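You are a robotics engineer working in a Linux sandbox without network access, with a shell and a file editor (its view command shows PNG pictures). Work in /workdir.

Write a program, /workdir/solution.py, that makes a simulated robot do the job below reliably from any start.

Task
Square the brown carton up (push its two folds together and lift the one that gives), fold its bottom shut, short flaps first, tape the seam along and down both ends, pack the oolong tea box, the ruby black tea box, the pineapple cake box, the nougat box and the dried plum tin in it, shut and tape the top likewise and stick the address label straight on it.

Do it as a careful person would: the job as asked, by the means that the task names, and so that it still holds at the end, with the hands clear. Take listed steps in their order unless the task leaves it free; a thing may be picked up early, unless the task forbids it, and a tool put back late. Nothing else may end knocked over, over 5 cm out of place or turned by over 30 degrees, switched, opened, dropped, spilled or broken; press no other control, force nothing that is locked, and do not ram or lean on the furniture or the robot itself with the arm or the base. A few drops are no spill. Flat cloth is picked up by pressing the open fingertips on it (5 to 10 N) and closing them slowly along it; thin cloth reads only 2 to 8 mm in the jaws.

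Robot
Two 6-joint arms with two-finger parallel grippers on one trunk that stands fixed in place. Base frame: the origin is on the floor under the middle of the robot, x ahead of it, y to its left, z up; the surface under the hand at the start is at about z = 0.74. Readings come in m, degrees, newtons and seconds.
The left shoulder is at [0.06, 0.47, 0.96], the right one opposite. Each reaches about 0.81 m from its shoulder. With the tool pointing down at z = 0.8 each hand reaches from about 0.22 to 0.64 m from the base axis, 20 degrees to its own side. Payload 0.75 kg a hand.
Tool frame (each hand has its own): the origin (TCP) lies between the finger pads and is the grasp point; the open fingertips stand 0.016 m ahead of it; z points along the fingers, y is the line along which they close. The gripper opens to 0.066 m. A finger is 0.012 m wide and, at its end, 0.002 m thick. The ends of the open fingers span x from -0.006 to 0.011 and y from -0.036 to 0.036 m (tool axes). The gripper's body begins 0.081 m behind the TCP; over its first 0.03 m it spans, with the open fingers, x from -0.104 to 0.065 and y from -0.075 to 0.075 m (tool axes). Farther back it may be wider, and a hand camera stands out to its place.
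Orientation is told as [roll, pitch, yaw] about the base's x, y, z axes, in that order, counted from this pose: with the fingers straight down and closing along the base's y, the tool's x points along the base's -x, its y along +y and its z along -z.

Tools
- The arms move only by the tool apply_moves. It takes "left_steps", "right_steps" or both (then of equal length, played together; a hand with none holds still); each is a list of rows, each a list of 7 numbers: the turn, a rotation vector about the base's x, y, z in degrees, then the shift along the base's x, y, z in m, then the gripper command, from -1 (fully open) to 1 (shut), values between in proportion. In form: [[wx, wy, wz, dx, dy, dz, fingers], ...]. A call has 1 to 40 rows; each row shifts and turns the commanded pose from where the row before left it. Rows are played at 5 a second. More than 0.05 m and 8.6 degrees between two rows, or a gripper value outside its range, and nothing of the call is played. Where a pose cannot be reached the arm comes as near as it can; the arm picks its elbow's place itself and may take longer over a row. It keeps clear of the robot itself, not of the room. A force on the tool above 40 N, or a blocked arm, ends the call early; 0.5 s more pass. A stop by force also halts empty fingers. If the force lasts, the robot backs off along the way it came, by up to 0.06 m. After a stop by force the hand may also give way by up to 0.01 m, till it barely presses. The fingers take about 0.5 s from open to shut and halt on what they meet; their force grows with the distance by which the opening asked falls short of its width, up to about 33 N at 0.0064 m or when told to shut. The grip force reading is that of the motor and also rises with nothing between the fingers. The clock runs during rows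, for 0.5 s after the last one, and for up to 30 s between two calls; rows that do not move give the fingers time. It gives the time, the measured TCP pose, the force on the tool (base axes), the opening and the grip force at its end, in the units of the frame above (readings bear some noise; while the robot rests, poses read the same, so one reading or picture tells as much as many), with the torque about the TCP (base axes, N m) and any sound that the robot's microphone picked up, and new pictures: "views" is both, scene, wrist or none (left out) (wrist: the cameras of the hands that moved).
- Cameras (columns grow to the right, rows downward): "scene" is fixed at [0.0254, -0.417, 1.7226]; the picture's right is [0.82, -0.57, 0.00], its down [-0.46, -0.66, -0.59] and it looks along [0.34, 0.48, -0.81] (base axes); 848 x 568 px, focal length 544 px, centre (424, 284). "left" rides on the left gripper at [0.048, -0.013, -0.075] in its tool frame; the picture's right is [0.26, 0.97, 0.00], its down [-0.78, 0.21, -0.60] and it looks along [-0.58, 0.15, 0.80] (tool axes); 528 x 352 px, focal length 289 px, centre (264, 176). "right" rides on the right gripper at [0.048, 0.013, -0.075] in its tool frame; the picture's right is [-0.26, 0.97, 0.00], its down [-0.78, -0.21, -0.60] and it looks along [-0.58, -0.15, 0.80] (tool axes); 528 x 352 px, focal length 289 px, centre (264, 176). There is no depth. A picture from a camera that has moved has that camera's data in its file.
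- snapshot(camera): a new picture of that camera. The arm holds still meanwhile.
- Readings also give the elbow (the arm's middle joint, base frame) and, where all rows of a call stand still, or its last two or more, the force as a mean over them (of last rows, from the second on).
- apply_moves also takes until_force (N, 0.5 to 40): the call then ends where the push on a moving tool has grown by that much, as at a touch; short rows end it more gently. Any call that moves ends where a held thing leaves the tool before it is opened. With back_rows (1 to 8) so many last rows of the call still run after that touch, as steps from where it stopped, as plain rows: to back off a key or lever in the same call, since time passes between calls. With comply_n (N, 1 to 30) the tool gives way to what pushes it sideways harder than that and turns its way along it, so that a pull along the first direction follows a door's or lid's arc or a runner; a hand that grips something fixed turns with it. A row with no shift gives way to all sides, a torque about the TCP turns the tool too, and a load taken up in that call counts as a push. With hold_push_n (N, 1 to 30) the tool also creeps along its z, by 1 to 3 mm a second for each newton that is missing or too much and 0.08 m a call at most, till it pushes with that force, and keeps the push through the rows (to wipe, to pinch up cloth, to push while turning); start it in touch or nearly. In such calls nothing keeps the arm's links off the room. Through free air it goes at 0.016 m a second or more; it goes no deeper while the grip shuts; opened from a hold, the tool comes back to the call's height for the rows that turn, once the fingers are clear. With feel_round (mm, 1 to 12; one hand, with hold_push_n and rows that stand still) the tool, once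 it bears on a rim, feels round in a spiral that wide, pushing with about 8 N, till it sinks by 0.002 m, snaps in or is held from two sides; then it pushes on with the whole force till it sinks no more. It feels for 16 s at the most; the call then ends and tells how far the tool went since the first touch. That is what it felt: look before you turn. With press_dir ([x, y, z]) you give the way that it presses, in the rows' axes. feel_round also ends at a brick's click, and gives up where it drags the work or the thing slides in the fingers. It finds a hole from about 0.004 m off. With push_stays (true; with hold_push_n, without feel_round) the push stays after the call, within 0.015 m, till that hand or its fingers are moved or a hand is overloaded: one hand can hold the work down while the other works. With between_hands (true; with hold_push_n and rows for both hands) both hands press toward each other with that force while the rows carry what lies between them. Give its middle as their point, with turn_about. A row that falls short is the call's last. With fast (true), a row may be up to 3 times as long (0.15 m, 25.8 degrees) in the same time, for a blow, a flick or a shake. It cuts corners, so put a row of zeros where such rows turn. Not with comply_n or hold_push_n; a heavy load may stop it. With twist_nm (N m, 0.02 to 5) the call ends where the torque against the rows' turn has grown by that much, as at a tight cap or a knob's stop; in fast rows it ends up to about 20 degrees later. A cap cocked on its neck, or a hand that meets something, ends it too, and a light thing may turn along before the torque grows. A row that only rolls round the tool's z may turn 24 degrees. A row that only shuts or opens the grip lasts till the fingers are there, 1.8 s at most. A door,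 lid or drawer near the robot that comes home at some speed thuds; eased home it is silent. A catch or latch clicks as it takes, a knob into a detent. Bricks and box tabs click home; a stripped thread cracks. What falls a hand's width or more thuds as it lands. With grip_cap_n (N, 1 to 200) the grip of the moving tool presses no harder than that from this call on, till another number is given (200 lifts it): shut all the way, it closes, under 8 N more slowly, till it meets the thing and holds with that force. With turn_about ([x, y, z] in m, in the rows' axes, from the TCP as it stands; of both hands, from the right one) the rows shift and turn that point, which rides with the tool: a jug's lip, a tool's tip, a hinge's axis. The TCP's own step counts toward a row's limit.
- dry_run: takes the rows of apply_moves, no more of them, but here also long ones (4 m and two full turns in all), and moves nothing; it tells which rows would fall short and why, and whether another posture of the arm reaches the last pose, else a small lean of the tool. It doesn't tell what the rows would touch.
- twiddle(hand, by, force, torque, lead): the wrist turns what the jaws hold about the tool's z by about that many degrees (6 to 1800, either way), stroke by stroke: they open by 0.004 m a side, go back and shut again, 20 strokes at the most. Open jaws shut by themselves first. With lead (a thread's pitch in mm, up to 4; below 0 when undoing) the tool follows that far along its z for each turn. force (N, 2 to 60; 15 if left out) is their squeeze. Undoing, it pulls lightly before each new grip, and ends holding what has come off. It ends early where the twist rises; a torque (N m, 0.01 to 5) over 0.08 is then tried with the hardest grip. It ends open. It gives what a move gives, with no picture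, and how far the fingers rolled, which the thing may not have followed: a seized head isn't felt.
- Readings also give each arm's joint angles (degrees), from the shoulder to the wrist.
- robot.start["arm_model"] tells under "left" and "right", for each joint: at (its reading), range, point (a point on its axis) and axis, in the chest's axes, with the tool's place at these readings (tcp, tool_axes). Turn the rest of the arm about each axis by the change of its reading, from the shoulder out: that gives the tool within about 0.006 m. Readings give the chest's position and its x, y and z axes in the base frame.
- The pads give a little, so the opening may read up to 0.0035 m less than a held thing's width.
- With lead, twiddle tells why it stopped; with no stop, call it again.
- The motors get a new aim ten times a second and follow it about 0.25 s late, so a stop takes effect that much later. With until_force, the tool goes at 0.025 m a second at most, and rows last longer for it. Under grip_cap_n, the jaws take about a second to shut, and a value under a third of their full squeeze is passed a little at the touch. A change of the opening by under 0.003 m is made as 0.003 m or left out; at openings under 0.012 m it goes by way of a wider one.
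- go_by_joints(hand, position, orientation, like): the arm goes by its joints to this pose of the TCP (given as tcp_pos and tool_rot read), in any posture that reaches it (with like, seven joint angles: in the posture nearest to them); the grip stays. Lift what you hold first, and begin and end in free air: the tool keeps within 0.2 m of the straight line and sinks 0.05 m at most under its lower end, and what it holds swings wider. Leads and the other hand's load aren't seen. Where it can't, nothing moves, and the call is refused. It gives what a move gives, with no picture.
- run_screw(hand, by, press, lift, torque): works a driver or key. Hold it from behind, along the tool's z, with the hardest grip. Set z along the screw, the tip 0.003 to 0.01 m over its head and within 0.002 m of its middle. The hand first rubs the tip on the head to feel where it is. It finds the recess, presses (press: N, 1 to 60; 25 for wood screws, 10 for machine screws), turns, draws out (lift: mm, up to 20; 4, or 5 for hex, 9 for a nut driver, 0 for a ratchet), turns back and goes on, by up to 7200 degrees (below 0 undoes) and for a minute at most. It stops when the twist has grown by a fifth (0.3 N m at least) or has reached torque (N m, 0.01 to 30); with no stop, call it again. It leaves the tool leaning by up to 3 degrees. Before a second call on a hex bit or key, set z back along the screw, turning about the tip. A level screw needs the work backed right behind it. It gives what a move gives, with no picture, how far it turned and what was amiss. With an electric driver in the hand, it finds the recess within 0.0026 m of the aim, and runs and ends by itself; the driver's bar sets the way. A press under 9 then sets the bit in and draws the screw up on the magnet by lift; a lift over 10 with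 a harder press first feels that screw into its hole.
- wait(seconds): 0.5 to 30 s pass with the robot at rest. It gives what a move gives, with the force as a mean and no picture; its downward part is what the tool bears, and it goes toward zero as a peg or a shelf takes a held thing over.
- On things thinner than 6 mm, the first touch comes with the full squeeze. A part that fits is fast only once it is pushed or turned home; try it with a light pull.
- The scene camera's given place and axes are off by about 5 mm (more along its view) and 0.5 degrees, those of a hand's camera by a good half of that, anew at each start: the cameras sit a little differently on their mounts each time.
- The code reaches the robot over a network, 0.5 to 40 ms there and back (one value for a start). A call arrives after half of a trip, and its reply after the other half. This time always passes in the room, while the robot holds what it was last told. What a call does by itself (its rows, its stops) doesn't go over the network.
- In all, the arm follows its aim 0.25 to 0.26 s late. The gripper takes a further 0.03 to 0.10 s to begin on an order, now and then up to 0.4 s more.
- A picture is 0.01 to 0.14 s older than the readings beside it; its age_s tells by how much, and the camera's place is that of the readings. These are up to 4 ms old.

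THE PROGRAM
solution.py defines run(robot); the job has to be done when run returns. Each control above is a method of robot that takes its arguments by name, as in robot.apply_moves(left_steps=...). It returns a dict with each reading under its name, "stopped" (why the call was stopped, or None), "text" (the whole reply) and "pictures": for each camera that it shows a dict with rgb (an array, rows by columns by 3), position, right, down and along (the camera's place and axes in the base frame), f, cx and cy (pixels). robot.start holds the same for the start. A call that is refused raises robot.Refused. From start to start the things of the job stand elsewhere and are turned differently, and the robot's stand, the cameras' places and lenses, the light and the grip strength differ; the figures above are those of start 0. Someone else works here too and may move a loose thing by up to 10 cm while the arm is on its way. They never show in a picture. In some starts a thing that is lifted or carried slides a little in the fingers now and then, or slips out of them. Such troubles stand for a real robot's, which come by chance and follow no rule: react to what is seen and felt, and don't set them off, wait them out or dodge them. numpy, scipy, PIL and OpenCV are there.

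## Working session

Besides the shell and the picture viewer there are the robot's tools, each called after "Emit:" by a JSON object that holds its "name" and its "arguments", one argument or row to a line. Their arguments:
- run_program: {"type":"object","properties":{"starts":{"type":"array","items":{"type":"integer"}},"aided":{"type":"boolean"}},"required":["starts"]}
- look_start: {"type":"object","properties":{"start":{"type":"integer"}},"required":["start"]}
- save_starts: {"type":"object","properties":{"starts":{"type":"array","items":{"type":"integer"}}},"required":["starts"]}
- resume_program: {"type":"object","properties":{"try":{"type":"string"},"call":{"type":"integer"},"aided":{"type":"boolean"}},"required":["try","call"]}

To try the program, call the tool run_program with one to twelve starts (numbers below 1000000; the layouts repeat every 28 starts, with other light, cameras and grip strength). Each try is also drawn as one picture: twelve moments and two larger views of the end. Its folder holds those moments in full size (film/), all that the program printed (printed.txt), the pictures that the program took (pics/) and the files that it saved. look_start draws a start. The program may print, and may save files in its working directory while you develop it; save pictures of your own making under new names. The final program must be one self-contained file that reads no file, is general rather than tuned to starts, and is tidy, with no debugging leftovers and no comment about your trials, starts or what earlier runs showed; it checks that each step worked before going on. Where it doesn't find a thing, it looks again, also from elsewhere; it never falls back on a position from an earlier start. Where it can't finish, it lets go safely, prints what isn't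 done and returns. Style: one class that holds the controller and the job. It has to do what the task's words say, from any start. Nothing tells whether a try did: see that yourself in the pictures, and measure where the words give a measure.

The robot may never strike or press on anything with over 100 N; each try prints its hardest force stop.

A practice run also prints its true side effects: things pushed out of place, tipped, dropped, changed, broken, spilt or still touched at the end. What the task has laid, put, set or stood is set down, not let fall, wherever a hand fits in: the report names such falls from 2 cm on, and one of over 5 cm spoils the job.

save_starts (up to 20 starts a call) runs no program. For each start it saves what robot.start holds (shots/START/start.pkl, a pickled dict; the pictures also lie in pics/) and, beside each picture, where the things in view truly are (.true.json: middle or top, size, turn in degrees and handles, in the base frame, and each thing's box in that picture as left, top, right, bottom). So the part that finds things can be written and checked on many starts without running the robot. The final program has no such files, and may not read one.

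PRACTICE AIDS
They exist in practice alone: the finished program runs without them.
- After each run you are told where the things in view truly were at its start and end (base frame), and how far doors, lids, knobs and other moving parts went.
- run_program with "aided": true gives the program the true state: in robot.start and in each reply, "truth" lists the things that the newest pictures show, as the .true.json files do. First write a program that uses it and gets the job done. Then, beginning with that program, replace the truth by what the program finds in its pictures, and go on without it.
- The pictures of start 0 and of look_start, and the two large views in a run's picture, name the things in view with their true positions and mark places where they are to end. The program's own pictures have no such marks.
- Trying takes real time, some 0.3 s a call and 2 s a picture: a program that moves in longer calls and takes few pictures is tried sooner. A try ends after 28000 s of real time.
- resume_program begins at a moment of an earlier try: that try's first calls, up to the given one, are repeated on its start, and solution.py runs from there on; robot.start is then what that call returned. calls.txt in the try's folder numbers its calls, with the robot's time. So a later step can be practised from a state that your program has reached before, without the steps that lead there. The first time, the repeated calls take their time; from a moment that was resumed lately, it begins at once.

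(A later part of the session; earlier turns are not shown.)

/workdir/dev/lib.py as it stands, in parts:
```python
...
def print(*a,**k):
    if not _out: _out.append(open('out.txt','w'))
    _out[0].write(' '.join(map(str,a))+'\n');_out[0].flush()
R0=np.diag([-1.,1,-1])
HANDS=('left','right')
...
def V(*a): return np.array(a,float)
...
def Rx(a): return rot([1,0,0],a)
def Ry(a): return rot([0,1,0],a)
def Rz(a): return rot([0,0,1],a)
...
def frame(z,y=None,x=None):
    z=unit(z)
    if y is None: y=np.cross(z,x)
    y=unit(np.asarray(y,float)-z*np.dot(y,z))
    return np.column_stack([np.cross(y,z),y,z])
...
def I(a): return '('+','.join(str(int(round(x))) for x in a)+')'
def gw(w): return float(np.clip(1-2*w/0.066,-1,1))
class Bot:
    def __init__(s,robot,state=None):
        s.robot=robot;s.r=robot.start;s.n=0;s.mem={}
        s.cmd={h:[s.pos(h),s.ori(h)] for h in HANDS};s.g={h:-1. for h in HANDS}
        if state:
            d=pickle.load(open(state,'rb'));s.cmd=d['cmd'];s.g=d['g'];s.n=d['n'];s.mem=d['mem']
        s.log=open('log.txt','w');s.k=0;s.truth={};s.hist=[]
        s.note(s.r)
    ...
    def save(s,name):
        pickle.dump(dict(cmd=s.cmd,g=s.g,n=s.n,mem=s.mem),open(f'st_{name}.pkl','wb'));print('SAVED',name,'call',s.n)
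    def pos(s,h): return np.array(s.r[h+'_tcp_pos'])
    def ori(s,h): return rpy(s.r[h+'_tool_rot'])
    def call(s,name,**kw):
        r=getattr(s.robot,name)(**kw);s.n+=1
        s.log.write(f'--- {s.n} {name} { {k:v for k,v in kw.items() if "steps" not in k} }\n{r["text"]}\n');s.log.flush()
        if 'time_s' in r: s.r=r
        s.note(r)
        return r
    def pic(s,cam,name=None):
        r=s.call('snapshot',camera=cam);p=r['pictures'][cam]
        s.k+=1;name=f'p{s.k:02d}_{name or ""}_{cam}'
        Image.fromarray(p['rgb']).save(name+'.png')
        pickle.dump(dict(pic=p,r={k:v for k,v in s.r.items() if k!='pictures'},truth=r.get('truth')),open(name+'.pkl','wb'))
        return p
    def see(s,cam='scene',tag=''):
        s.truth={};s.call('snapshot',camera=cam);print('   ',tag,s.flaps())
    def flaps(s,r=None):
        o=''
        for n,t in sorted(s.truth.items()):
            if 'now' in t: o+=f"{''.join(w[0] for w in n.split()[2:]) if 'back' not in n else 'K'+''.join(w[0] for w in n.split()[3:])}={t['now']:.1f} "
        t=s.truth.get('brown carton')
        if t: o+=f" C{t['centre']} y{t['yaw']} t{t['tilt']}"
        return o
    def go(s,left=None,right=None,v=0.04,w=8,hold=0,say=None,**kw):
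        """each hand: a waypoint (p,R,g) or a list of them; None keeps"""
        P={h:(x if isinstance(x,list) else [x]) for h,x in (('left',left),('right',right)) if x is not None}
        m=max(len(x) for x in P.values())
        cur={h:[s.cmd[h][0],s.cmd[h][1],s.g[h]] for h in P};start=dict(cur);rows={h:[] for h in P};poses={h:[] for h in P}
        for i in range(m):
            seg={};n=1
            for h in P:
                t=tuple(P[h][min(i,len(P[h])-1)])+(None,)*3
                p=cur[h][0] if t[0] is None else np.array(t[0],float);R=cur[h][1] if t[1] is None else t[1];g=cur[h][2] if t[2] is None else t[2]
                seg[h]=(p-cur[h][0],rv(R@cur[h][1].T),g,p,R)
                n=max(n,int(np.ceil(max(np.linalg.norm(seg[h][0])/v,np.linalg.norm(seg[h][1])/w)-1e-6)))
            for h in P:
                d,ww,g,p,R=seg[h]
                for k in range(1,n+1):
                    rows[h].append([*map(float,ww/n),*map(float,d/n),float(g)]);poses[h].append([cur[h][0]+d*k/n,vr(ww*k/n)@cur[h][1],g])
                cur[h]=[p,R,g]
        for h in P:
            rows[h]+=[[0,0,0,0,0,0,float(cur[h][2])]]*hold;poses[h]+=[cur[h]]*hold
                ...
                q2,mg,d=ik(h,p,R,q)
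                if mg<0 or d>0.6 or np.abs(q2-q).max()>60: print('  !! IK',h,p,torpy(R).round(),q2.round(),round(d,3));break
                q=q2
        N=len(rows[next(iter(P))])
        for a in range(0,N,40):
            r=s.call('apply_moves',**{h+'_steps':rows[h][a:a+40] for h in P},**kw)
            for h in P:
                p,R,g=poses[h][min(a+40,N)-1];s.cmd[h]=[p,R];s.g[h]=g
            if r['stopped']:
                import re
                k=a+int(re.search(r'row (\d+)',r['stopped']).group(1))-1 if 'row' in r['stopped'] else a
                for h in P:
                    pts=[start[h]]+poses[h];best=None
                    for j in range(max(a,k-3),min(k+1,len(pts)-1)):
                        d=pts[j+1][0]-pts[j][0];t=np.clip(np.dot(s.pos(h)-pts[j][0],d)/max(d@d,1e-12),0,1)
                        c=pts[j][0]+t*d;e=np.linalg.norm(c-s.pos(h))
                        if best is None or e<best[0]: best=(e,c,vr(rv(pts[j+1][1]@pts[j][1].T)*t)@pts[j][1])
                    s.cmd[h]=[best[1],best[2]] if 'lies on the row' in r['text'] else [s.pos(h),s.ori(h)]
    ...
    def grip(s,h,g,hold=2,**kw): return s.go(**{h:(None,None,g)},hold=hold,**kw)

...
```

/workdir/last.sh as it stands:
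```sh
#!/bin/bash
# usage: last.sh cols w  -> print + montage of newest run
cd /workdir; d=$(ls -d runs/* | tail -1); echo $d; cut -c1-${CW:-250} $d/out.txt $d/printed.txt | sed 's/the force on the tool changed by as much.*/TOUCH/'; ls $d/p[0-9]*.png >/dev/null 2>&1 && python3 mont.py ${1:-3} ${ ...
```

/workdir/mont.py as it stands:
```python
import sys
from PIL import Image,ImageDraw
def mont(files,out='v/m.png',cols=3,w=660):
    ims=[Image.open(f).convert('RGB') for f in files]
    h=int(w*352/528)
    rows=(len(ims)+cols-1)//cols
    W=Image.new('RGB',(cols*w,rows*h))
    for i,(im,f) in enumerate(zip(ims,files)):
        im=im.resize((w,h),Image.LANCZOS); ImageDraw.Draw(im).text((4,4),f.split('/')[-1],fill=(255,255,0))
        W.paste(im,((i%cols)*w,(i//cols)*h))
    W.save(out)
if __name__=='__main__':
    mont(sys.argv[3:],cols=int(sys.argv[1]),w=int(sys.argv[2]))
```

```bash
cd /workdir; cat > solution.py <<'E'
import sys; sys.path.insert(0,'/workdir/dev')
from lib import *
def run(robot):
    b=Bot(robot,'/workdir/runs/010_start0/st_open.pkl')
    yv=0.039
    def C(a): t=np.radians(a);return V(0.455,yv-0.15*np.cos(t),0.7435+0.15*np.sin(t))
    for a,r,pre,lp in ((15,5,V(0,.022,.02),.008),(25,10,V(0,.014,.018),.008),(40,15,V(0,.01,.012),.004),(55,18,V(0,.008,.0),0),(65,18,V(0,.008,-.008),0),(75,18,V(0,.008,-.012),0),(85,20,V(0,.008,-.014),0),(95,25,V(0,.008,-.016),0)):
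        R=Ry(-15)@Rx(r)@R0
        b.go(right=(C(a)+V(0,-.004,-.007)-0.016*R[:,2]+pre,R),left=(b.cmd['left'][0]+V(0,lp,0),),v=0.008,say=f'a{a}');b.see()
    b.pic('scene');b.save('a95')
    b.go(right=(C(50)+V(0,-.03,.02),R),v=0.015);b.see(tag='released')
    b.go(right=(C(30)+V(0,-.04,.05),R),v=0.015);b.see(tag='released')
    b.call('wait',seconds=10);b.see(tag='later')
    b.pic('scene');b.save('rest')
E
```

```text
(no output)
```

Emit:
{"name": "resume_program", "arguments": {
  "try": "010_start0",
  "call": 14,
  "aided": true
}}

```text
start 0: the program ran to its end; ended at 40 s after 24 calls; force stops 0; side effects: none; picture: runs/020_start0/film.png
truly, at the start (base frame, m): brown carton middle [0.47, 0.155, 0.742], turned -90.0 degrees; oolong tea box middle [0.555, 0.452, 0.766], turned -92.0 degrees; brown carton inside top [0.425, 0.155, 0.818], turned -90.0 degrees; ruby black tea box middle [0.551, 0.358, 0.766], turned -92.0 degrees; pineapple cake box middle [0.442, 0.456, 0.764], turned -92.0 degrees; nougat box middle [0.438, 0.362, 0.764], turned -92.0 degrees; dried plum tin middle [0.343, 0.413, 0.766], turned -92.0 degrees; address label middle [0.419, -0.387, 0.815], turned -91.0 degrees; label feeder middle [0.445, -0.388, 0.777], turned -91.0 degrees; white parts board middle [0.455, 0.409, 0.743], turned -92.0 degrees; brown carton left bottom flap middle [0.385, 0.19, 0.748], turned to 0.0 degrees (shut 90.0, open 0.0); brown carton front bottom flap middle [0.381, 0.155, 0.742], turned to 0.0 degrees (shut 90.0, open 0.0); brown carton left wall middle [0.47, 0.19, 0.748], turned to 2.0 degrees (shut 90.0, open 0.0); red tape gun middle [0.492, -0.218, 0.769], turned 3.0 degrees; brown carton left top flap middle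 [0.555, 0.19, 0.748], turned to 0.0 degrees (shut 90.0, open 0.0); brown carton front top flap middle [0.559, 0.155, 0.742], turned to 0.0 degrees (shut 90.0, open 0.0)
truly, at the end (base frame, m): brown carton middle [0.479, 0.106, 0.742], turned -92.0 degrees; oolong tea box middle [0.555, 0.452, 0.766], turned -92.0 degrees; brown carton inside top [0.435, 0.107, 0.818], turned -92.0 degrees; ruby black tea box middle [0.551, 0.358, 0.766], turned -92.0 degrees; pineapple cake box middle [0.442, 0.456, 0.764], turned -92.0 degrees; nougat box middle [0.438, 0.362, 0.764], turned -92.0 degrees; dried plum tin middle [0.343, 0.413, 0.766], turned -92.0 degrees; address label middle [0.419, -0.387, 0.815], turned -91.0 degrees; brown carton right wall middle [0.473, -0.066, 0.786], turned to 36.1 degrees (shut 90.0, open 0.0); brown carton left wall middle [0.481, 0.156, 0.789], turned to 36.1 degrees (shut 90.0, open 0.0); brown carton right bottom flap middle [0.388, -0.063, 0.786], turned to -0.0 degrees (shut 90.0, open 0.0); brown carton left bottom flap middle [0.396, 0.159, 0.789], turned to 0.0 degrees (shut 90.0, open 0.0); brown carton back wall middle [0.475, -0.015, 0.834], turned to 143.9 degrees (shut 90.0, open 0.0); red tape gun middle [0.492, -0.218, 0.769], turned 3.0 degrees; white parts board middle [0.455, 0.409, 0.743], turned -92.0 degrees; brown carton back bottom flap middle [0.386, -0.012, 0.834], turned to 0.0 degrees (shut 90.0, open 0.0)
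truly, parts that move: brown carton left bottom flap turns from 90 (shut) to 0 (open) degrees: 0 at the start, 0 to 0 on the way, 0 at the end; brown carton front bottom flap turns from 90 (shut) to 0 (open) degrees: 0 at the start, 0 to 0 on the way, 0 at the end; brown carton left wall turns from 90 (shut) to 0 (open) degrees: 2 at the start, 2 to 93.1 on the way, 36.1 at the end; brown carton left top flap turns from 90 (shut) to 0 (open) degrees: 0 at the start, 0 to 0 on the way, 0 at the end; brown carton front top flap turns from 90 (shut) to 0 (open) degrees: 0 at the start, 0 to 0 on the way, 0 at the end; brown carton right bottom flap turns from 90 (shut) to 0 (open) degrees: -0 at the start, -0 to -0 on the way, -0 at the end; brown carton back wall turns from 90 (shut) to 0 (open) degrees: 173.2 at the start, 86.9 to 173.2 on the way, 143.9 at the end; brown carton back bottom flap turns from 90 (shut) to 0 (open) degrees: 0 at the start, 0 to 0 on the way, 0 at the end
```

```bash
cd /workdir; ./last.sh 2 800
```

```text
runs/020_start0
[15] 17s a15 l:(457,264,756) e(10,17,10) r(0,-1,2) F(4,15,10) w0 r:(453,-107,792) e(2,-18,-19) r(-4,1,-1) F(6,-4,-1) w0  
     Kbf=0.0 Kw=167.0 lbf=0.0 ltf=0.0 lw=13.0 rbf=-0.0 rtf=-0.0  C[0.474, 0.148, 0.742] y-91.0 t0
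[17] 18s a25 l:(456,264,756) e(9,9,10) r(0,-2,1) F(10,7,10) w0 r:(454,-105,818) e(3,-15,-15) r(-3,1,-1) F(5,-4,-1) w0  
     Kw=166.8 fbf=0.0 lbf=0.0 ltf=0.0 lw=13.2 rbf=-0.0 rtf=-0.0  C[0.474, 0.148, 0.75] y-91.0 t4
[19] 20s a40 l:(455,264,756) e(8,5,10) r(0,-2,1) F(11,1,6) w0 r:(450,-90,840) e(-1,-16,-20) r(-3,2,-1) F(0,-5,-2) w0  
     Kbf=0.0 Kw=146.2 fbf=0.0 lbf=0.0 ltf=0.0 lw=33.8 rbf=-0.0  C[0.473, 0.147, 0.743] y-91.0 t0
[21] 21s a55 l:(455,264,756) e(8,6,10) r(0,-1,1) F(9,2,7) w0 r:(459,-64,869) e(8,-16,-5) r(-2,0,-1) F(0,-10,5) w0  
     Kbf=0.0 Ktf=0.0 Kw=130.1 fbf=0.0 lbf=0.0 ltf=0.0 lw=49.9 rbf=-0.0  C[0.476, 0.147, 0.742] y-89.0 t0
[23] 22s a65 l:(454,264,756) e(7,5,10) r(0,-1,1) F(9,1,7) w0 r:(454,-32,885) e(3,-7,6) r(0,-1,-1) F(-4,-8,1) w0  
     Kbf=0.0 Ktf=0.0 Kw=114.3 fbf=0.0 lbf=0.0 ltf=0.0 lw=65.7 rbf=-0.0  C[0.475, 0.146, 0.743] y-90.0 t0
[25] 23s a75 l:(454,264,756) e(7,6,10) r(0,-1,2) F(8,5,4) w0 r:(456,-11,888) e(5,-10,4) r(-1,-1,-1) F(-6,-14,3) w0  
     Kbf=0.0 Kw=105.2 fbf=0.0 lbf=0.0 ltf=0.0 lw=74.8 rbf=-0.0 rtf=-0.0 rw=74.8  C[0.476, 0.146, 0.743] y-89.0 t0
[27] 25s a85 l:(454,272,756) e(7,13,10) r(0,-1,3) F(-1,16,12) w0 r:(470,1,892) e(19,-23,6) r(-2,-1,-2) F(-8,-24,7) w0  
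     Kbf=0.0 Kw=97.7 lbf=0.0 ltf=0.0 lw=82.4 rbf=-0.0 rtf=-0.0 rw=82.3  C[0.483, 0.14, 0.742] y-86.0 t0
[29] 26s a95 l:(458,283,756) e(11,24,10) r(0,-1,4) F(-2,29,11) w0 r:(477,19,890) e(26,-30,6) r(-3,-1,-3) F(-8,-30,9) w0  
     Kbf=0.0 Kw=86.9 lbf=0.0 ltf=0.0 lw=93.1 rbf=-0.0 rtf=-0.0 rw=93.1  C[0.49, 0.13, 0.742] y-85.0 t0
SAVED a95 call 31
    released Kbf=0.0 Ktf=0.0 Kw=114.5 lbf=0.0 ltf=0.0 lw=65.5 rbf=-0.0 rw=65.5  C[0.478, 0.088, 0.742] y-92.0 t0
    released Kbf=0.0 Ktf=0.0 Kw=143.9 lbf=0.0 lw=36.1 rbf=-0.0  C[0.479, 0.106, 0.742] y-92.0 t0
    later Kbf=0.0 Ktf=0.0 Kw=143.9 lbf=0.0 lw=36.1 rbf=-0.0  C[0.479, 0.106, 0.742] y-92.0 t0
SAVED rest call 38
```

View /workdir/v/m.png

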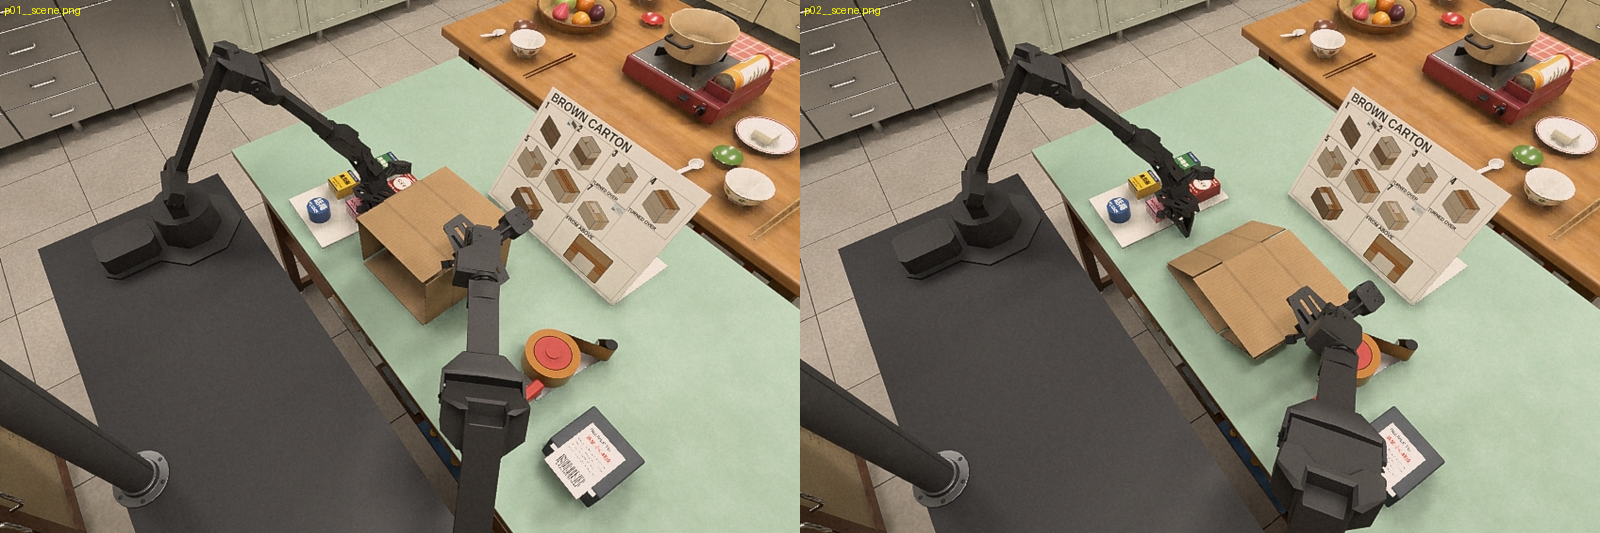

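```bash
cd /workdir; cat >> dev/lib.py <<'E'
def part(b,n): return b.truth.get('brown carton '+n)
def parts(b):
    o=''
    for n,t in sorted(b.truth.items()):
        if n.startswith('brown carton') and 'inside' not in n:
            k=''.join(w[0] for w in n.replace('back','K').split()[2:]) or 'C'
            o+=f"{k}{I(V(*t['centre'])*1000)}"+(f"={t['now']:.0f} " if 'now' in t else f"y{t['yaw']}t{t['tilt']} ")
    return o
E
cat > solution.py <<'E'
import sys; sys.path.insert(0,'/workdir/dev')
from lib import *
def run(robot):
    b=Bot(robot,'/workdir/runs/020_start0/st_rest.pkl')
    b.go(left=([.40,.28,.95],),right=([.40,-.25,1.0],R0,-1));b.see();print(parts(b))
    c=V(*part(b,'back bottom flap')['centre'])
    R=frame([.866,-.5,0],y=[0,0,1]);p=c+V(0.005,0.075,0)
    b.go(left=[(p-0.1*R[:,2]+V(0,0,.05),R,-1),(p-0.07*R[:,2],R)],say='pre');b.pic('left')
    b.go(left=(p,R),v=0.015,say='in');b.grip('left',1,say='grip');b.see();print(parts(b))
    b.go(left=[(V(p[0]+.02,p[1],.92),Ry(25)@R),(V(p[0]+.05,p[1],.975),Ry(55)@R),(V(.48,p[1],.98),Ry(90)@R)],v=0.015,w=5,hold=2,say='up');b.pic('scene');print(parts(b))
    b.go(left=(V(.48,p[1],.955),),v=0.008,hold=2,say='down');b.pic('scene');print(parts(b));b.save('stood')
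E
```

```text
(no output)
```

Emit:
{"name": "resume_program", "arguments": {
  "try": "020_start0",
  "call": 38,
  "aided": true
}}

```text
start 0: the program crashed; ended at 42 s after 2 calls; force stops 0; side effects: none; picture: runs/021_start0/film.png
truly, at the start (base frame, m): brown carton middle [0.47, 0.155, 0.742], turned -90.0 degrees; oolong tea box middle [0.555, 0.452, 0.766], turned -92.0 degrees; brown carton inside top [0.425, 0.155, 0.818], turned -90.0 degrees; ruby black tea box middle [0.551, 0.358, 0.766], turned -92.0 degrees; pineapple cake box middle [0.442, 0.456, 0.764], turned -92.0 degrees; nougat box middle [0.438, 0.362, 0.764], turned -92.0 degrees; dried plum tin middle [0.343, 0.413, 0.766], turned -92.0 degrees; address label middle [0.419, -0.387, 0.815], turned -91.0 degrees; label feeder middle [0.445, -0.388, 0.777], turned -91.0 degrees; white parts board middle [0.455, 0.409, 0.743], turned -92.0 degrees; brown carton left bottom flap middle [0.385, 0.19, 0.748], turned to 0.0 degrees (shut 90.0, open 0.0); brown carton front bottom flap middle [0.381, 0.155, 0.742], turned to 0.0 degrees (shut 90.0, open 0.0); brown carton left wall middle [0.47, 0.19, 0.748], turned to 2.0 degrees (shut 90.0, open 0.0); red tape gun middle [0.492, -0.218, 0.769], turned 3.0 degrees; brown carton left top flap middle [0.555, 0.19, 0.748], turned to 0.0 degrees (shut 90.0, open 0.0); brown carton front top flap middle [0.559, 0.155, 0.742], turned to 0.0 degrees (shut 90.0, open 0.0)
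truly, at the end (base frame, m): brown carton middle [0.479, 0.106, 0.742], turned -92.0 degrees; oolong tea box middle [0.555, 0.452, 0.766], turned -92.0 degrees; brown carton inside top [0.435, 0.107, 0.818], turned -92.0 degrees; ruby black tea box middle [0.551, 0.358, 0.766], turned -92.0 degrees; pineapple cake box middle [0.442, 0.456, 0.764], turned -92.0 degrees; nougat box middle [0.438, 0.362, 0.764], turned -92.0 degrees; dried plum tin middle [0.343, 0.413, 0.766], turned -92.0 degrees; address label middle [0.419, -0.387, 0.815], turned -91.0 degrees; brown carton left bottom flap middle [0.396, 0.159, 0.789], turned to 0.0 degrees (shut 90.0, open 0.0); brown carton left wall middle [0.481, 0.156, 0.789], turned to 36.1 degrees (shut 90.0, open 0.0); white parts board middle [0.455, 0.409, 0.743], turned -92.0 degrees; red tape gun middle [0.492, -0.218, 0.769], turned 3.0 degrees; brown carton left top flap middle [0.566, 0.153, 0.789], turned to 0.0 degrees (shut 90.0, open 0.0); brown carton front bottom flap middle [0.39, 0.109, 0.742], turned to 0.4 degrees (shut 90.0, open 0.0); label feeder middle [0.445, -0.388, 0.777], turned -91.0 degrees; brown carton right bottom flap middle [0.388, -0.063, 0.786], turned to -0.0 degrees (shut 90.0, open 0.0)
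truly, parts that move: brown carton left bottom flap turns from 90 (shut) to 0 (open) degrees: 0 at the start, 0 to 0 on the way, 0 at the end; brown carton front bottom flap turns from 90 (shut) to 0 (open) degrees: 0 at the start, 0 to 0.4 on the way, 0.4 at the end; brown carton left wall turns from 90 (shut) to 0 (open) degrees: 2 at the start, 2 to 93.1 on the way, 36.1 at the end; brown carton left top flap turns from 90 (shut) to 0 (open) degrees: 0 at the start, 0 to 0 on the way, 0 at the end; brown carton front top flap turns from 90 (shut) to 0 (open) degrees: 0 at the start, 0 to 0 on the way, 0 at the end; brown carton right bottom flap turns from 90 (shut) to 0 (open) degrees: -0 at the start, -0 to -0 on the way, -0 at the end; brown carton back wall turns from 90 (shut) to 0 (open) degrees: 173.2 at the start, 86.9 to 173.2 on the way, 143.9 at the end; brown carton back bottom flap turns from 90 (shut) to 0 (open) degrees: 0 at the start, 0 to 0 on the way, 0 at the end
Traceback (most recent call last):
  File "solution.py", line 6, in run
    c=V(*part(b,'back bottom flap')['centre'])
         ~~~~~~~~~~~~~~~~~~~~~~~~~~^^^^^^^^^^
TypeError: 'NoneType' object is not subscriptable
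```

```bash
cd /workdir; CW=400 ./last.sh 3 640
```

```text
runs/021_start0
     fbf=0.4 lbf=0.0 ltf=0.0 lw=36.1 rbf=-0.0  C[0.479, 0.106, 0.742] y-92.0 t0
C(479,106,742)y-92.0t0 fbf(390,109,742)=0 lbf(396,159,789)=0 ltf(566,153,789)=0 lw(481,156,789)=36 rbf(388,-63,786)=-0 
Traceback (most recent call last):
  File "solution.py", line 6, in run
    c=V(*part(b,'back bottom flap')['centre'])
         ~~~~~~~~~~~~~~~~~~~~~~~~~~^^^^^^^^^^
TypeError: 'NoneType' object is not subscriptable
```

View /workdir/v/m.png

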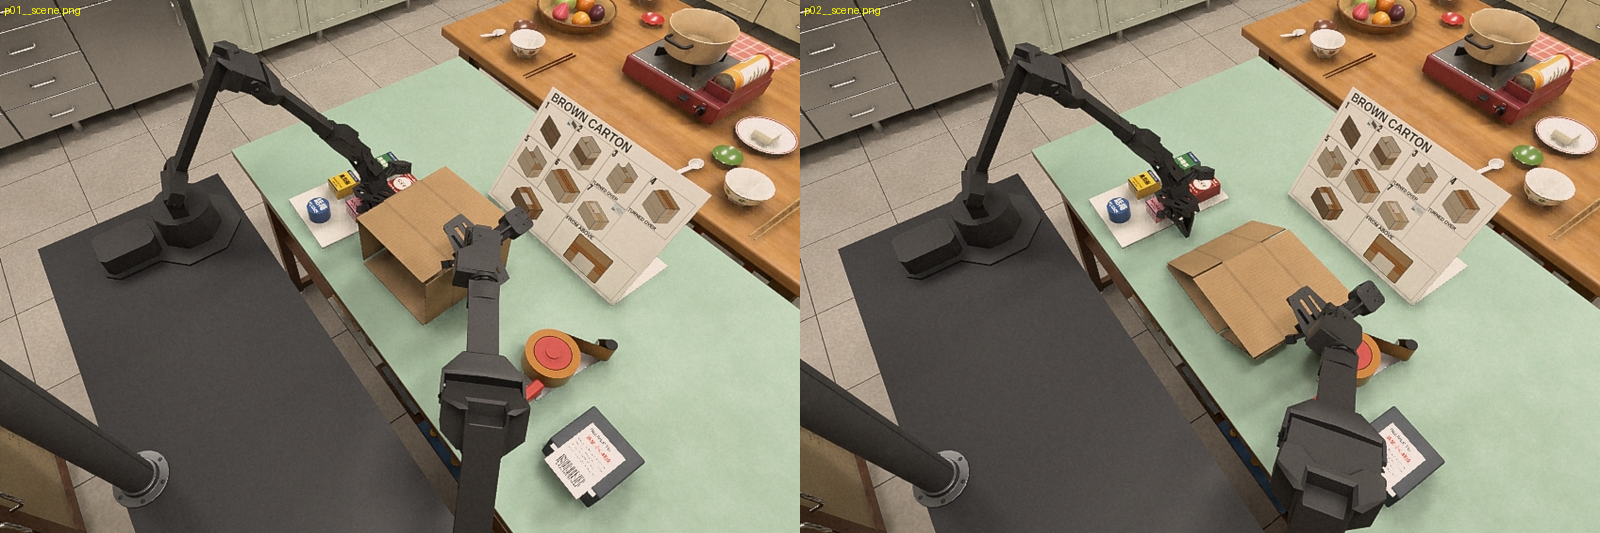

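```bash
cd /workdir; sed -i "s/c=V(\*part(b,'back bottom flap')\['centre'\])/c=V(.386,-.012,.834)/; s/right=(\[.40,-.25,1.0\]/right=([.36,-.35,1.0]/" solution.py; sed -i 's#^cd /workdir; d=#cd /workdir; rm -f v/m.png; d=#' last.sh
```

```text
(no output)
```

Emit:
{"name": "resume_program", "arguments": {
  "try": "020_start0",
  "call": 38,
  "aided": true
}}

```text
start 0: the program ran to its end; ended at 57 s after 11 calls; force stops 0; side effects: parcel back bottom is still touched; picture: runs/022_start0/film.png
truly, at the start (base frame, m): brown carton middle [0.47, 0.155, 0.742], turned -90.0 degrees; oolong tea box middle [0.555, 0.452, 0.766], turned -92.0 degrees; brown carton inside top [0.425, 0.155, 0.818], turned -90.0 degrees; ruby black tea box middle [0.551, 0.358, 0.766], turned -92.0 degrees; pineapple cake box middle [0.442, 0.456, 0.764], turned -92.0 degrees; nougat box middle [0.438, 0.362, 0.764], turned -92.0 degrees; dried plum tin middle [0.343, 0.413, 0.766], turned -92.0 degrees; address label middle [0.419, -0.387, 0.815], turned -91.0 degrees; label feeder middle [0.445, -0.388, 0.777], turned -91.0 degrees; white parts board middle [0.455, 0.409, 0.743], turned -92.0 degrees; brown carton left bottom flap middle [0.385, 0.19, 0.748], turned to 0.0 degrees (shut 90.0, open 0.0); brown carton front bottom flap middle [0.381, 0.155, 0.742], turned to 0.0 degrees (shut 90.0, open 0.0); brown carton left wall middle [0.47, 0.19, 0.748], turned to 2.0 degrees (shut 90.0, open 0.0); red tape gun middle [0.492, -0.218, 0.769], turned 3.0 degrees; brown carton left top flap middle [0.555, 0.19, 0.748], turned to 0.0 degrees (shut 90.0, open 0.0); brown carton front top flap middle [0.559, 0.155, 0.742], turned to 0.0 degrees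 (shut 90.0, open 0.0)
truly, at the end (base frame, m): brown carton middle [0.363, 0.095, 0.868], turned -89.0 degrees; oolong tea box middle [0.555, 0.452, 0.766], turned -92.0 degrees; brown carton inside top [0.438, 0.096, 0.915], turned -89.0 degrees; ruby black tea box middle [0.551, 0.358, 0.766], turned -92.0 degrees; pineapple cake box middle [0.442, 0.456, 0.764], turned -92.0 degrees; nougat box middle [0.438, 0.362, 0.764], turned -92.0 degrees; dried plum tin middle [0.343, 0.413, 0.766], turned -92.0 degrees; address label middle [0.419, -0.387, 0.815], turned -91.0 degrees; brown carton back bottom flap middle [0.466, -0.016, 0.959], turned to -1.0 degrees (shut 90.0, open 0.0); brown carton left bottom flap middle [0.412, 0.15, 0.955], turned to 0.0 degrees (shut 90.0, open 0.0); brown carton front bottom flap middle [0.359, 0.094, 0.957], turned to 0.4 degrees (shut 90.0, open 0.0); brown carton back wall middle [0.469, -0.015, 0.87], turned to 138.1 degrees (shut 90.0, open 0.0); brown carton right bottom flap middle [0.413, -0.072, 0.952], turned to -0.0 degrees (shut 90.0, open 0.0); brown carton left wall middle [0.415, 0.151, 0.871], turned to 41.9 degrees (shut 90.0, open 0.0); brown carton right wall middle [0.416, -0.071, 0.868], turned to 41.9 degrees (shut 90.0, open 0.0); brown carton back top flap middle [0.472, -0.013, 0.782], turned to 0.0 degrees (shut 90.0, open 0.0)
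truly, parts that move: brown carton left bottom flap turns from 90 (shut) to 0 (open) degrees: 0 at the start, 0 to 0 on the way, 0 at the end; brown carton front bottom flap turns from 90 (shut) to 0 (open) degrees: 0 at the start, 0 to 0.4 on the way, 0.4 at the end; brown carton left wall turns from 90 (shut) to 0 (open) degrees: 2 at the start, 2 to 43.4 on the way, 41.9 at the end; brown carton left top flap turns from 90 (shut) to 0 (open) degrees: 0 at the start, 0 to 0 on the way, 0 at the end; brown carton front top flap turns from 90 (shut) to 0 (open) degrees: 0 at the start, 0 to 0 on the way, 0 at the end; brown carton right wall turns from 90 (shut) to 0 (open) degrees: 36.1 at the start, 36.1 to 43.4 on the way, 41.9 at the end; brown carton right bottom flap turns from 90 (shut) to 0 (open) degrees: -0 at the start, -0 to -0 on the way, -0 at the end; brown carton back wall turns from 90 (shut) to 0 (open) degrees: 143.9 at the start, 136.6 to 143.9 on the way, 138.1 at the end
```

```bash
cd /workdir; CW=400 ./last.sh 3 640
```

```text
runs/022_start0
     Kbf=0.0 fbf=0.4 lbf=0.0 ltf=0.0 lw=36.1  C[0.479, 0.106, 0.742] y-92.0 t0
C(479,106,742)y-92.0t0 Kbf(386,-12,834)=0 fbf(390,109,742)=0 lbf(396,159,789)=0 ltf(566,153,789)=0 lw(481,156,789)=36 
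[41] 47s pre l:(316,108,866) e(-14,10,32) r(1,1,-1) F(-2,2,3) w66  left hand out of reach, approached as far as the arm can: row 21 (row 21: the arm would meet the robot's body; short by 0.029 m and 0.0 degrees)
[43] 49s in l:(373,74,864) e(-18,10,31) r(1,1,-1) F(-2,4,2) w66  
[44] 50s grip l:(373,72,863) e(-18,9,29) r(1,1,-1) F(-1,2,3) w2  
     Kbf=-0.4 Ktf=0.0 Kw=138.6 fbf=0.4 lbf=0.0 lw=41.4 rbf=-0.0 rw=41.4  C[0.475, 0.103, 0.749] y-90.0 t3
C(475,103,749)y-90.0t3 Kbf(391,-13,853)=-0 Ktf(568,-12,846)=0 Kw(479,-13,849)=139 fbf(387,103,753)=0 lbf(393,156,807)=0 lw(477,156,804)=41 rbf(392,-66,798)=-0 rw(477,-66,795)=41 
[46] 55s up l:(462,72,1005) e(-18,9,25) r(0,1,-1) F(-7,4,-4) w2  
C(358,96,885)y-89.0t87 Kbf(462,-14,977)=-2 Ktf(470,-9,799)=0 Kw(466,-11,888)=137 fbf(353,94,974)=0 lbf(408,152,974)=0 lw(412,154,889)=43 rbf(407,-71,969)=-0 rw(412,-69,884)=43 
[48] 57s down l:(465,69,986) e(-15,6,31) r(0,0,0) F(1,0,3) w2  
C(363,95,868)y-89.0t88 Kbf(466,-16,959)=-1 Ktf(472,-13,782)=0 Kw(469,-15,870)=138 fbf(359,94,957)=0 lbf(412,150,955)=0 lw(415,151,871)=42 rbf(413,-72,952)=-0 rw(416,-71,868)=42 
SAVED stood call 49
```

View /workdir/v/m.png

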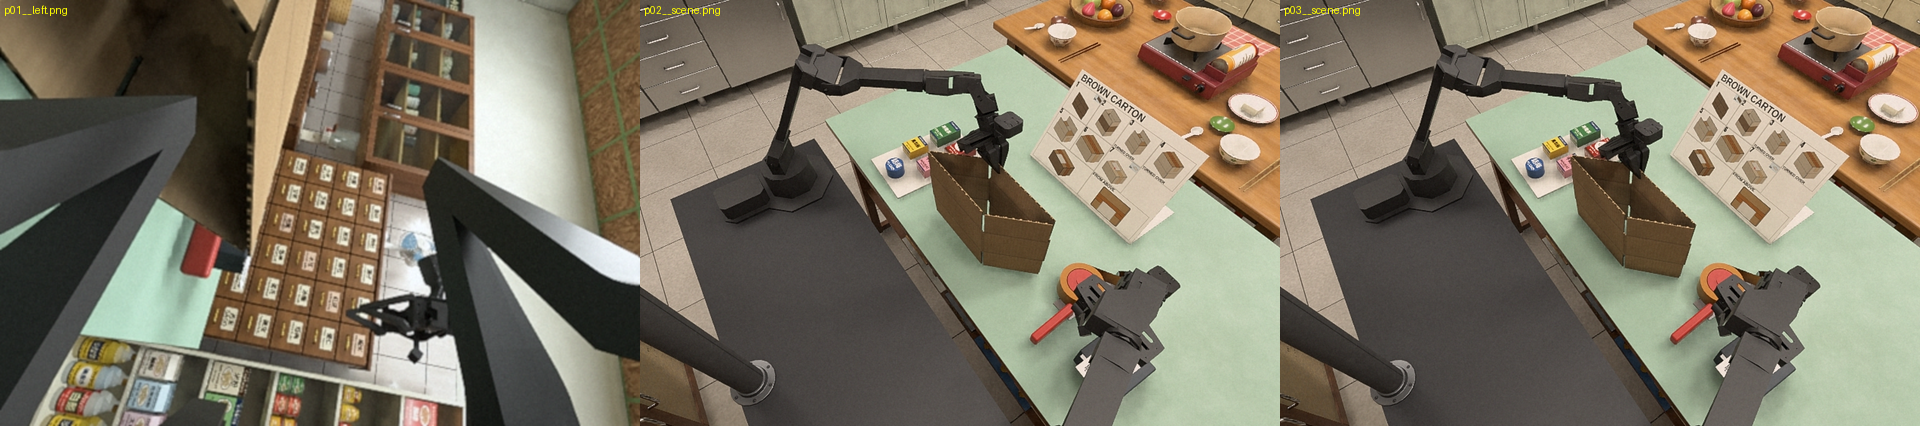

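```bash
cd /workdir; python3 - <<'E'
s=open('dev/lib.py').read()
s=s.replace("""            if r['stopped']:
                import re""","""            for h in P:
                if f'{h} hand out of reach' in r['text']: s.cmd[h]=[s.pos(h),s.ori(h)]
            if r['stopped']:
                import re""")
s=s.replace("""        s.log=open('log.txt','w')""","""        for h in HANDS:
            if np.linalg.norm(s.cmd[h][0]-s.pos(h))>0.03 and np.linalg.norm(s.r[h+'_force'])<12: s.cmd[h]=[s.pos(h),s.ori(h)];print('resync',h)
        s.log=open('log.txt','w')""")
open('dev/lib.py','w').write(s)
E
cat > solution.py <<'E'
import sys; sys.path.insert(0,'/workdir/dev')
from lib import *
def run(robot):
    b=Bot(robot,'/workdir/runs/022_start0/st_stood.pkl')
    RL=Rx(-38)@Rz(-90)@R0;RR=Rx(38)@Rz(90)@R0
    M=V(.413,.04,.962)
    def pins(a,M=M):
        t=np.radians(a);d=V(.075*np.sin(t)+.002,-.075*np.cos(t)+.07,0)
        return M+d,M-d
    l,r=pins(42)
    b.grip('left',-1)
    b.go(left=(l,RL),right=[(r+V(0,-.1,.1),RR),(r+V(0,-.04,.05),RR)],say='pre');b.go(right=(r,RR),v=0.015,say='in')
    b.go(left=(None,None,1),right=(None,None,1),hold=2,say='grip');b.pic('scene');print(parts(b));b.save('two')
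    cur=42
    def to(a):
        nonlocal cur
        A=np.linspace(cur,a,int(abs(a-cur)/6)+2)[1:];cur=a
        b.go(left=[(pins(x)[0],) for x in A],right=[(pins(x)[1],) for x in A],hold=1,say=f'to {a}');b.see()
    for a,back in ((120,60),(140,70),(155,80),(168,88)):
        to(a)
        if a>150:b.pic('scene')
        to(back)
        b.go(right=(None,None,gw(.05)),hold=2);b.see(tag='free')
        b.go(right=(None,None,1),hold=2)
    b.pic('scene');print(parts(b));b.save('sq')
E
```

```text
(no output)
```

Emit:
{"name": "resume_program", "arguments": {
  "try": "022_start0",
  "call": 49,
  "aided": true
}}

```text
start 0: the program ran to its end; ended at 107 s after 36 calls; force stops 0; side effects: parcel back bottom is still touched; parcel front bottom is still touched; parcel left bottom is still touched; picture: runs/023_start0/film.png
truly, at the start (base frame, m): brown carton middle [0.47, 0.155, 0.742], turned -90.0 degrees; oolong tea box middle [0.555, 0.452, 0.766], turned -92.0 degrees; brown carton inside top [0.425, 0.155, 0.818], turned -90.0 degrees; ruby black tea box middle [0.551, 0.358, 0.766], turned -92.0 degrees; pineapple cake box middle [0.442, 0.456, 0.764], turned -92.0 degrees; nougat box middle [0.438, 0.362, 0.764], turned -92.0 degrees; dried plum tin middle [0.343, 0.413, 0.766], turned -92.0 degrees; address label middle [0.419, -0.387, 0.815], turned -91.0 degrees; label feeder middle [0.445, -0.388, 0.777], turned -91.0 degrees; white parts board middle [0.455, 0.409, 0.743], turned -92.0 degrees; brown carton left bottom flap middle [0.385, 0.19, 0.748], turned to 0.0 degrees (shut 90.0, open 0.0); brown carton front bottom flap middle [0.381, 0.155, 0.742], turned to 0.0 degrees (shut 90.0, open 0.0); brown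 carton left wall middle [0.47, 0.19, 0.748], turned to 2.0 degrees (shut 90.0, open 0.0); red tape gun middle [0.492, -0.218, 0.769], turned 3.0 degrees; brown carton left top flap middle [0.555, 0.19, 0.748], turned to 0.0 degrees (shut 90.0, open 0.0); brown carton front top flap middle [0.559, 0.155, 0.742], turned to 0.0 degrees (shut 90.0, open 0.0)
truly, at the end (base frame, m): brown carton middle [0.337, 0.047, 0.867], turned -89.0 degrees; oolong tea box middle [0.555, 0.452, 0.766], turned -92.0 degrees; brown carton inside top [0.413, 0.049, 0.912], turned -89.0 degrees; ruby black tea box middle [0.551, 0.358, 0.766], turned -92.0 degrees; pineapple cake box middle [0.442, 0.456, 0.764], turned -92.0 degrees; nougat box middle [0.438, 0.362, 0.764], turned -92.0 degrees; dried plum tin middle [0.343, 0.413, 0.766], turned -92.0 degrees; address label middle [0.419, -0.387, 0.815], turned -91.0 degrees; brown carton back bottom flap middle [0.49, 0.042, 0.956], turned to 0.3 degrees (shut 90.0, open 0.0); brown carton front bottom flap middle [0.337, 0.047, 0.955], turned to 1.4 degrees (shut 90.0, open 0.0); brown carton right bottom flap middle [0.415, -0.072, 0.952], turned to -7.4 degrees (shut 90.0, open 0.0); brown carton left bottom flap middle [0.41, 0.162, 0.952], turned to -9.2 degrees (shut 90.0, open 0.0); brown carton back wall middle [0.49, 0.042, 0.868], turned to 93.4 degrees (shut 90.0, open 0.0); brown carton left wall middle [0.411, 0.156, 0.867], turned to 86.6 degrees (shut 90.0, open 0.0); brown carton right wall middle [0.416, -0.067, 0.867], turned to 86.6 degrees (shut 90.0, open 0.0); brown carton back top flap middle [0.49, 0.042, 0.779], turned to 1.4 degrees (shut 90.0, open 0.0)
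truly, parts that move: brown carton left bottom flap turns from 90 (shut) to 0 (open) degrees: 0 at the start, -19.9 to 0 on the way, -9.2 at the end; brown carton front bottom flap turns from 90 (shut) to 0 (open) degrees: 0 at the start, -1.4 to 3.1 on the way, 1.4 at the end; brown carton left wall turns from 90 (shut) to 0 (open) degrees: 2 at the start, 2 to 135 on the way, 86.6 at the end; brown carton left top flap turns from 90 (shut) to 0 (open) degrees: 0 at the start, -1.1 to 0 on the way, -1.1 at the end; brown carton front top flap turns from 90 (shut) to 0 (open) degrees: 0 at the start, 0 to 0 on the way, 0 at the end; brown carton right wall turns from 90 (shut) to 0 (open) degrees: 36.1 at the start, 36.1 to 135 on the way, 86.6 at the end; brown carton right bottom flap turns from 90 (shut) to 0 (open) degrees: -0 at the start, -20.7 to -0 on the way, -7.4 at the end; brown carton back wall turns from 90 (shut) to 0 (open) degrees: 143.9 at the start, 45 to 143.9 on the way, 93.4 at the end
```

```bash
cd /workdir; CW=300 ./last.sh 2 700
```

```text
runs/023_start0
resync left
[51] 62s pre l:(464,54,961) e(-1,0,-1) r(0,0,0) F(0,0,2) w66 r:(360,-17,1014) e(-1,-3,2) r(0,1,0) F(-4,-5,-1) w66  
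[52] 64s in r:(361,22,965) e(0,-4,3) r(0,1,0) F(-3,-5,-1) w66  
[53] 65s grip l:(464,54,959) e(-1,-1,-3) r(0,0,0) F(-2,0,0) w2 r:(361,23,965) e(0,-2,3) r(0,1,0) F(-2,-4,0) w2  
C(364,98,867)y-90.0t88 Kbf(463,-15,958)=-0 Ktf(469,-15,781)=0 Kw(466,-15,870)=139 fbf(363,98,955)=3 lbf(414,154,953)=-2 lw(416,153,868)=41 rbf(409,-71,953)=-4 rw(414,-70,868)=41 
SAVED two call 54
[55] 69s to 120 l:(478,141,956) e(-2,-7,-5) r(-1,1,0) F(7,-8,4) w2 r:(340,-60,964) e(-6,8,3) r(1,0,1) F(2,9,4) w2  
     Kbf=0.4 Ktf=0.5 Kw=69.5 fbf=2.2 lbf=-15.8 ltf=-1.1 lw=110.5 rbf=-19.9 rw=110.5  C[0.338, 0.015, 0.866] y-88.0 t90
[57] 72s to 60 l:(479,76,956) e(-1,3,-6) r(0,1,0) F(-5,4,0) w2 r:(345,4,966) e(-1,-3,4) r(0,0,1) F(-4,-5,0) w2  
     Kbf=0.9 Ktf=0.6 Kw=119.9 fbf=1.3 lbf=-4.6 lw=60.1 rbf=-9.9 rw=60.1  C[0.344, 0.079, 0.868] y-89.0 t90
    free Kbf=0.7 Ktf=0.6 Kw=120.1 fbf=1.3 lbf=-4.6 lw=59.9 rbf=-6.5 rw=59.9  C[0.345, 0.079, 0.867] y-89.0 t90
[62] 79s to 140 l:(463,163,957) e(0,-4,-5) r(-1,2,1) F(8,-6,4) w2 r:(355,-80,965) e(-7,7,3) r(0,1,2) F(1,7,4) w2  
     Kbf=0.5 Kw=51.1 fbf=2.8 lbf=-19.7 ltf=-1.1 lw=128.9 rbf=-20.7 rw=128.9  C[0.352, -0.005, 0.866] y-87.0 t90
[64] 82s to 70 l:(488,89,959) e(2,5,-3) r(0,1,0) F(-4,5,0) w2 r:(342,-8,968) e(1,-3,6) r(0,0,1) F(-3,-5,1) w2  
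     Kbf=0.9 Ktf=-0.4 Kw=109.5 fbf=0.6 lbf=-6.9 lw=70.5 rbf=-9.2 rw=70.5  C[0.343, 0.069, 0.869] y-89.0 t90
    free Kbf=0.5 Ktf=-0.3 Kw=110.0 fbf=0.9 lbf=-6.9 lw=70.0 rbf=-7.7 rw=70.0  C[0.342, 0.069, 0.868] y-89.0 t90
[69] 89s to 155 l:(447,170,957) e(0,-7,-5) r(-1,2,1) F(8,-11,4) w3 r:(366,-90,967) e(-14,8,5) r(0,0,3) F(-6,7,0) w3  
     Kbf=0.4 Ktf=-2.0 Kw=45.0 fbf=2.6 lbf=-19.9 lw=135.0 rbf=-19.5 rw=135.0  C[0.357, -0.015, 0.868] y-83.0 t90
[72] 93s to 80 l:(490,104,958) e(1,8,-3) r(0,1,0) F(-6,7,1) w2 r:(338,-20,971) e(1,-3,9) r(1,0,1) F(-4,-4,2) w2  
     Kbf=1.9 Ktf=-0.6 Kw=99.3 fbf=-1.4 lbf=-8.2 lw=80.7 rbf=-10.2 rw=80.7  C[0.338, 0.058, 0.872] y-89.0 t91
    free Kbf=0.5 Ktf=-0.4 Kw=100.1 fbf=-1.0 lbf=-8.3 lw=79.9 rbf=-7.8 rw=79.9  C[0.338, 0.057, 0.868] y-89.0 t90
[77] 100s to 168 l:(431,178,957) e(0,-5,-5) r(-1,2,2) F(10,-13,2) w5 r:(375,-91,969) e(-20,12,7) r(1,0,4) F(-11,8,0) w4  
     Kbf=-3.4 Kw=45.0 fbf=-0.2 lbf=-15.6 ltf=-1.1 lw=135.0 rbf=-14.8 rw=135.0  C[0.361, -0.016, 0.866] y-77.0 t90
[80] 104s to 88 l:(490,114,957) e(0,7,-5) r(0,1,0) F(-6,5,0) w2 r:(336,-31,970) e(0,-4,8) r(1,0,1) F(-3,-5,3) w2  
     Kbf=0.4 Ktf=-0.7 Kw=91.3 fbf=0.1 lbf=-9.5 lw=88.7 rbf=-7.0 rw=88.7  C[0.337, 0.046, 0.867] y-89.0 t90
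    free Kbf=0.6 Ktf=1.5 Kw=93.2 fbf=0.5 lbf=-9.5 lw=86.8 rbf=-7.0 rw=86.8  C[0.338, 0.046, 0.867] y-88.0 t90
C(337,47,867)y-89.0t90 Kbf(490,42,956)=0 Ktf(490,42,779)=1 Kw(490,42,868)=93 fbf(337,47,955)=1 lbf(410,162,952)=-9 lw(411,156,867)=87 rbf(415,-72,952)=-7 rw(416,-67,867)=87 
SAVED sq call 85
```

View /workdir/v/m.png

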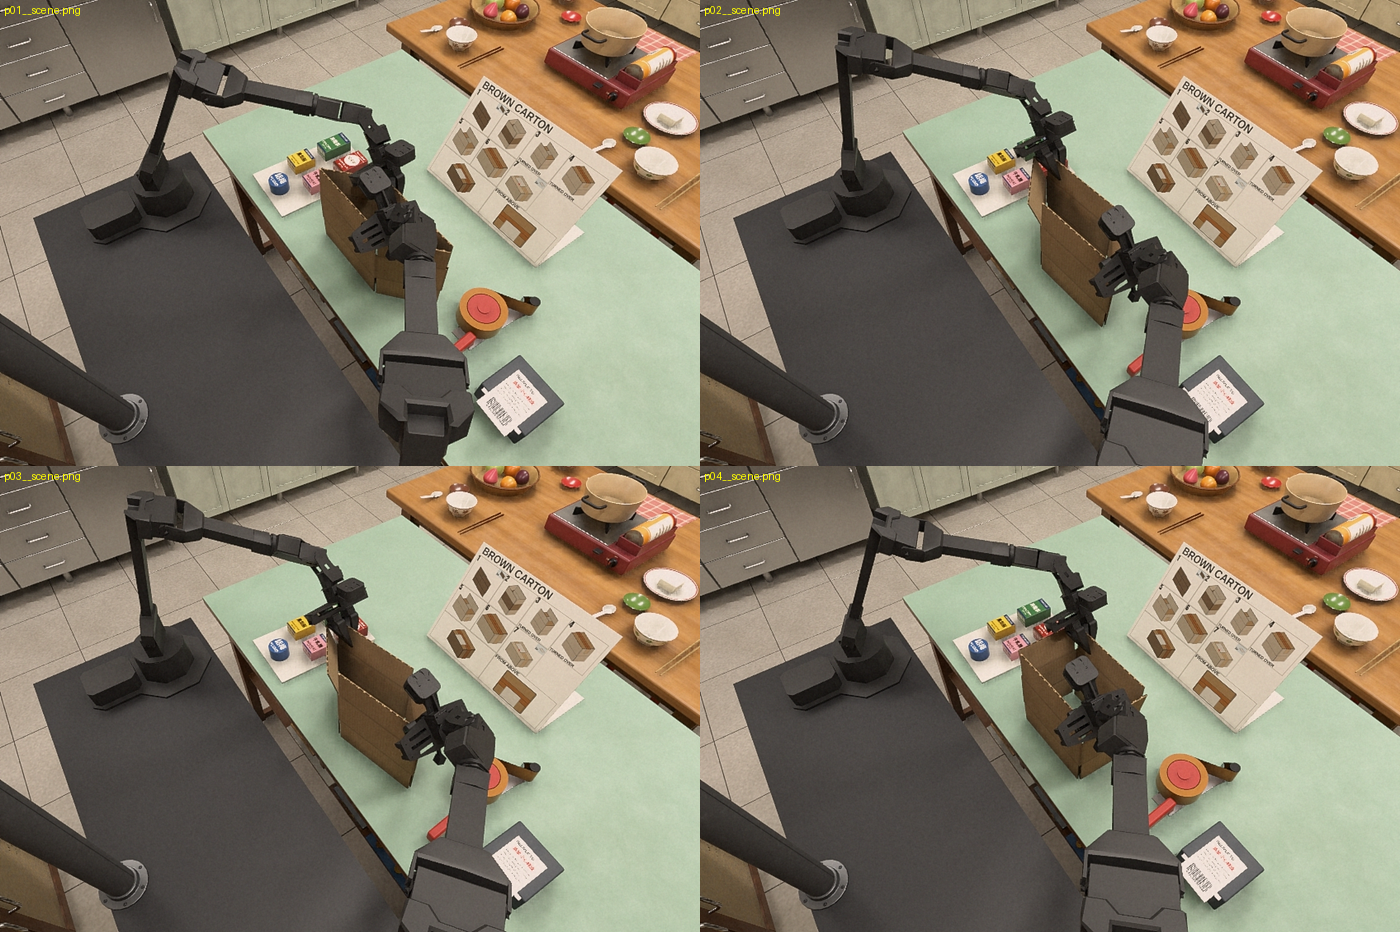

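```bash
cd /workdir; cat > solution.py <<'E'
import sys; sys.path.insert(0,'/workdir/dev')
from lib import *
def run(robot):
    b=Bot(robot,'/workdir/runs/023_start0/st_sq.pkl')
    RL=Rx(-15)@Rz(-90)@R0;RR=Rx(30)@Rz(90)@R0
    M=V(.413,.04,.962)
    def pins(a,M=M):
        t=np.radians(a);d=V(.075*np.sin(t)+.002,-.075*np.cos(t)+.07,0)
        return M+d,M-d
    cur=88
    def to(a):
        nonlocal cur
        A=np.linspace(cur,a,int(abs(a-cur)/6)+2)[1:];cur=a
        b.go(left=[(pins(x)[0],) for x in A],right=[(pins(x)[1],) for x in A],hold=1,say=f'to {a}');b.see()
    to(146);b.call('wait',seconds=8);to(100)
    b.go(left=(None,None,-1),right=(None,None,-1),hold=2)
    b.go(left=(b.cmd['left'][0]+V(0,.03,.09),),right=(b.cmd['right'][0]+V(0,-.03,.09),));b.see(tag='free')
    b.go(left=([.40,.30,1.05],R0,1),right=([.38,-.30,1.05],R0,1));b.call('wait',seconds=8)
    b.pic('scene');print(b.flaps());print(parts(b));b.save('free')
E
```

```text
(no output)
```

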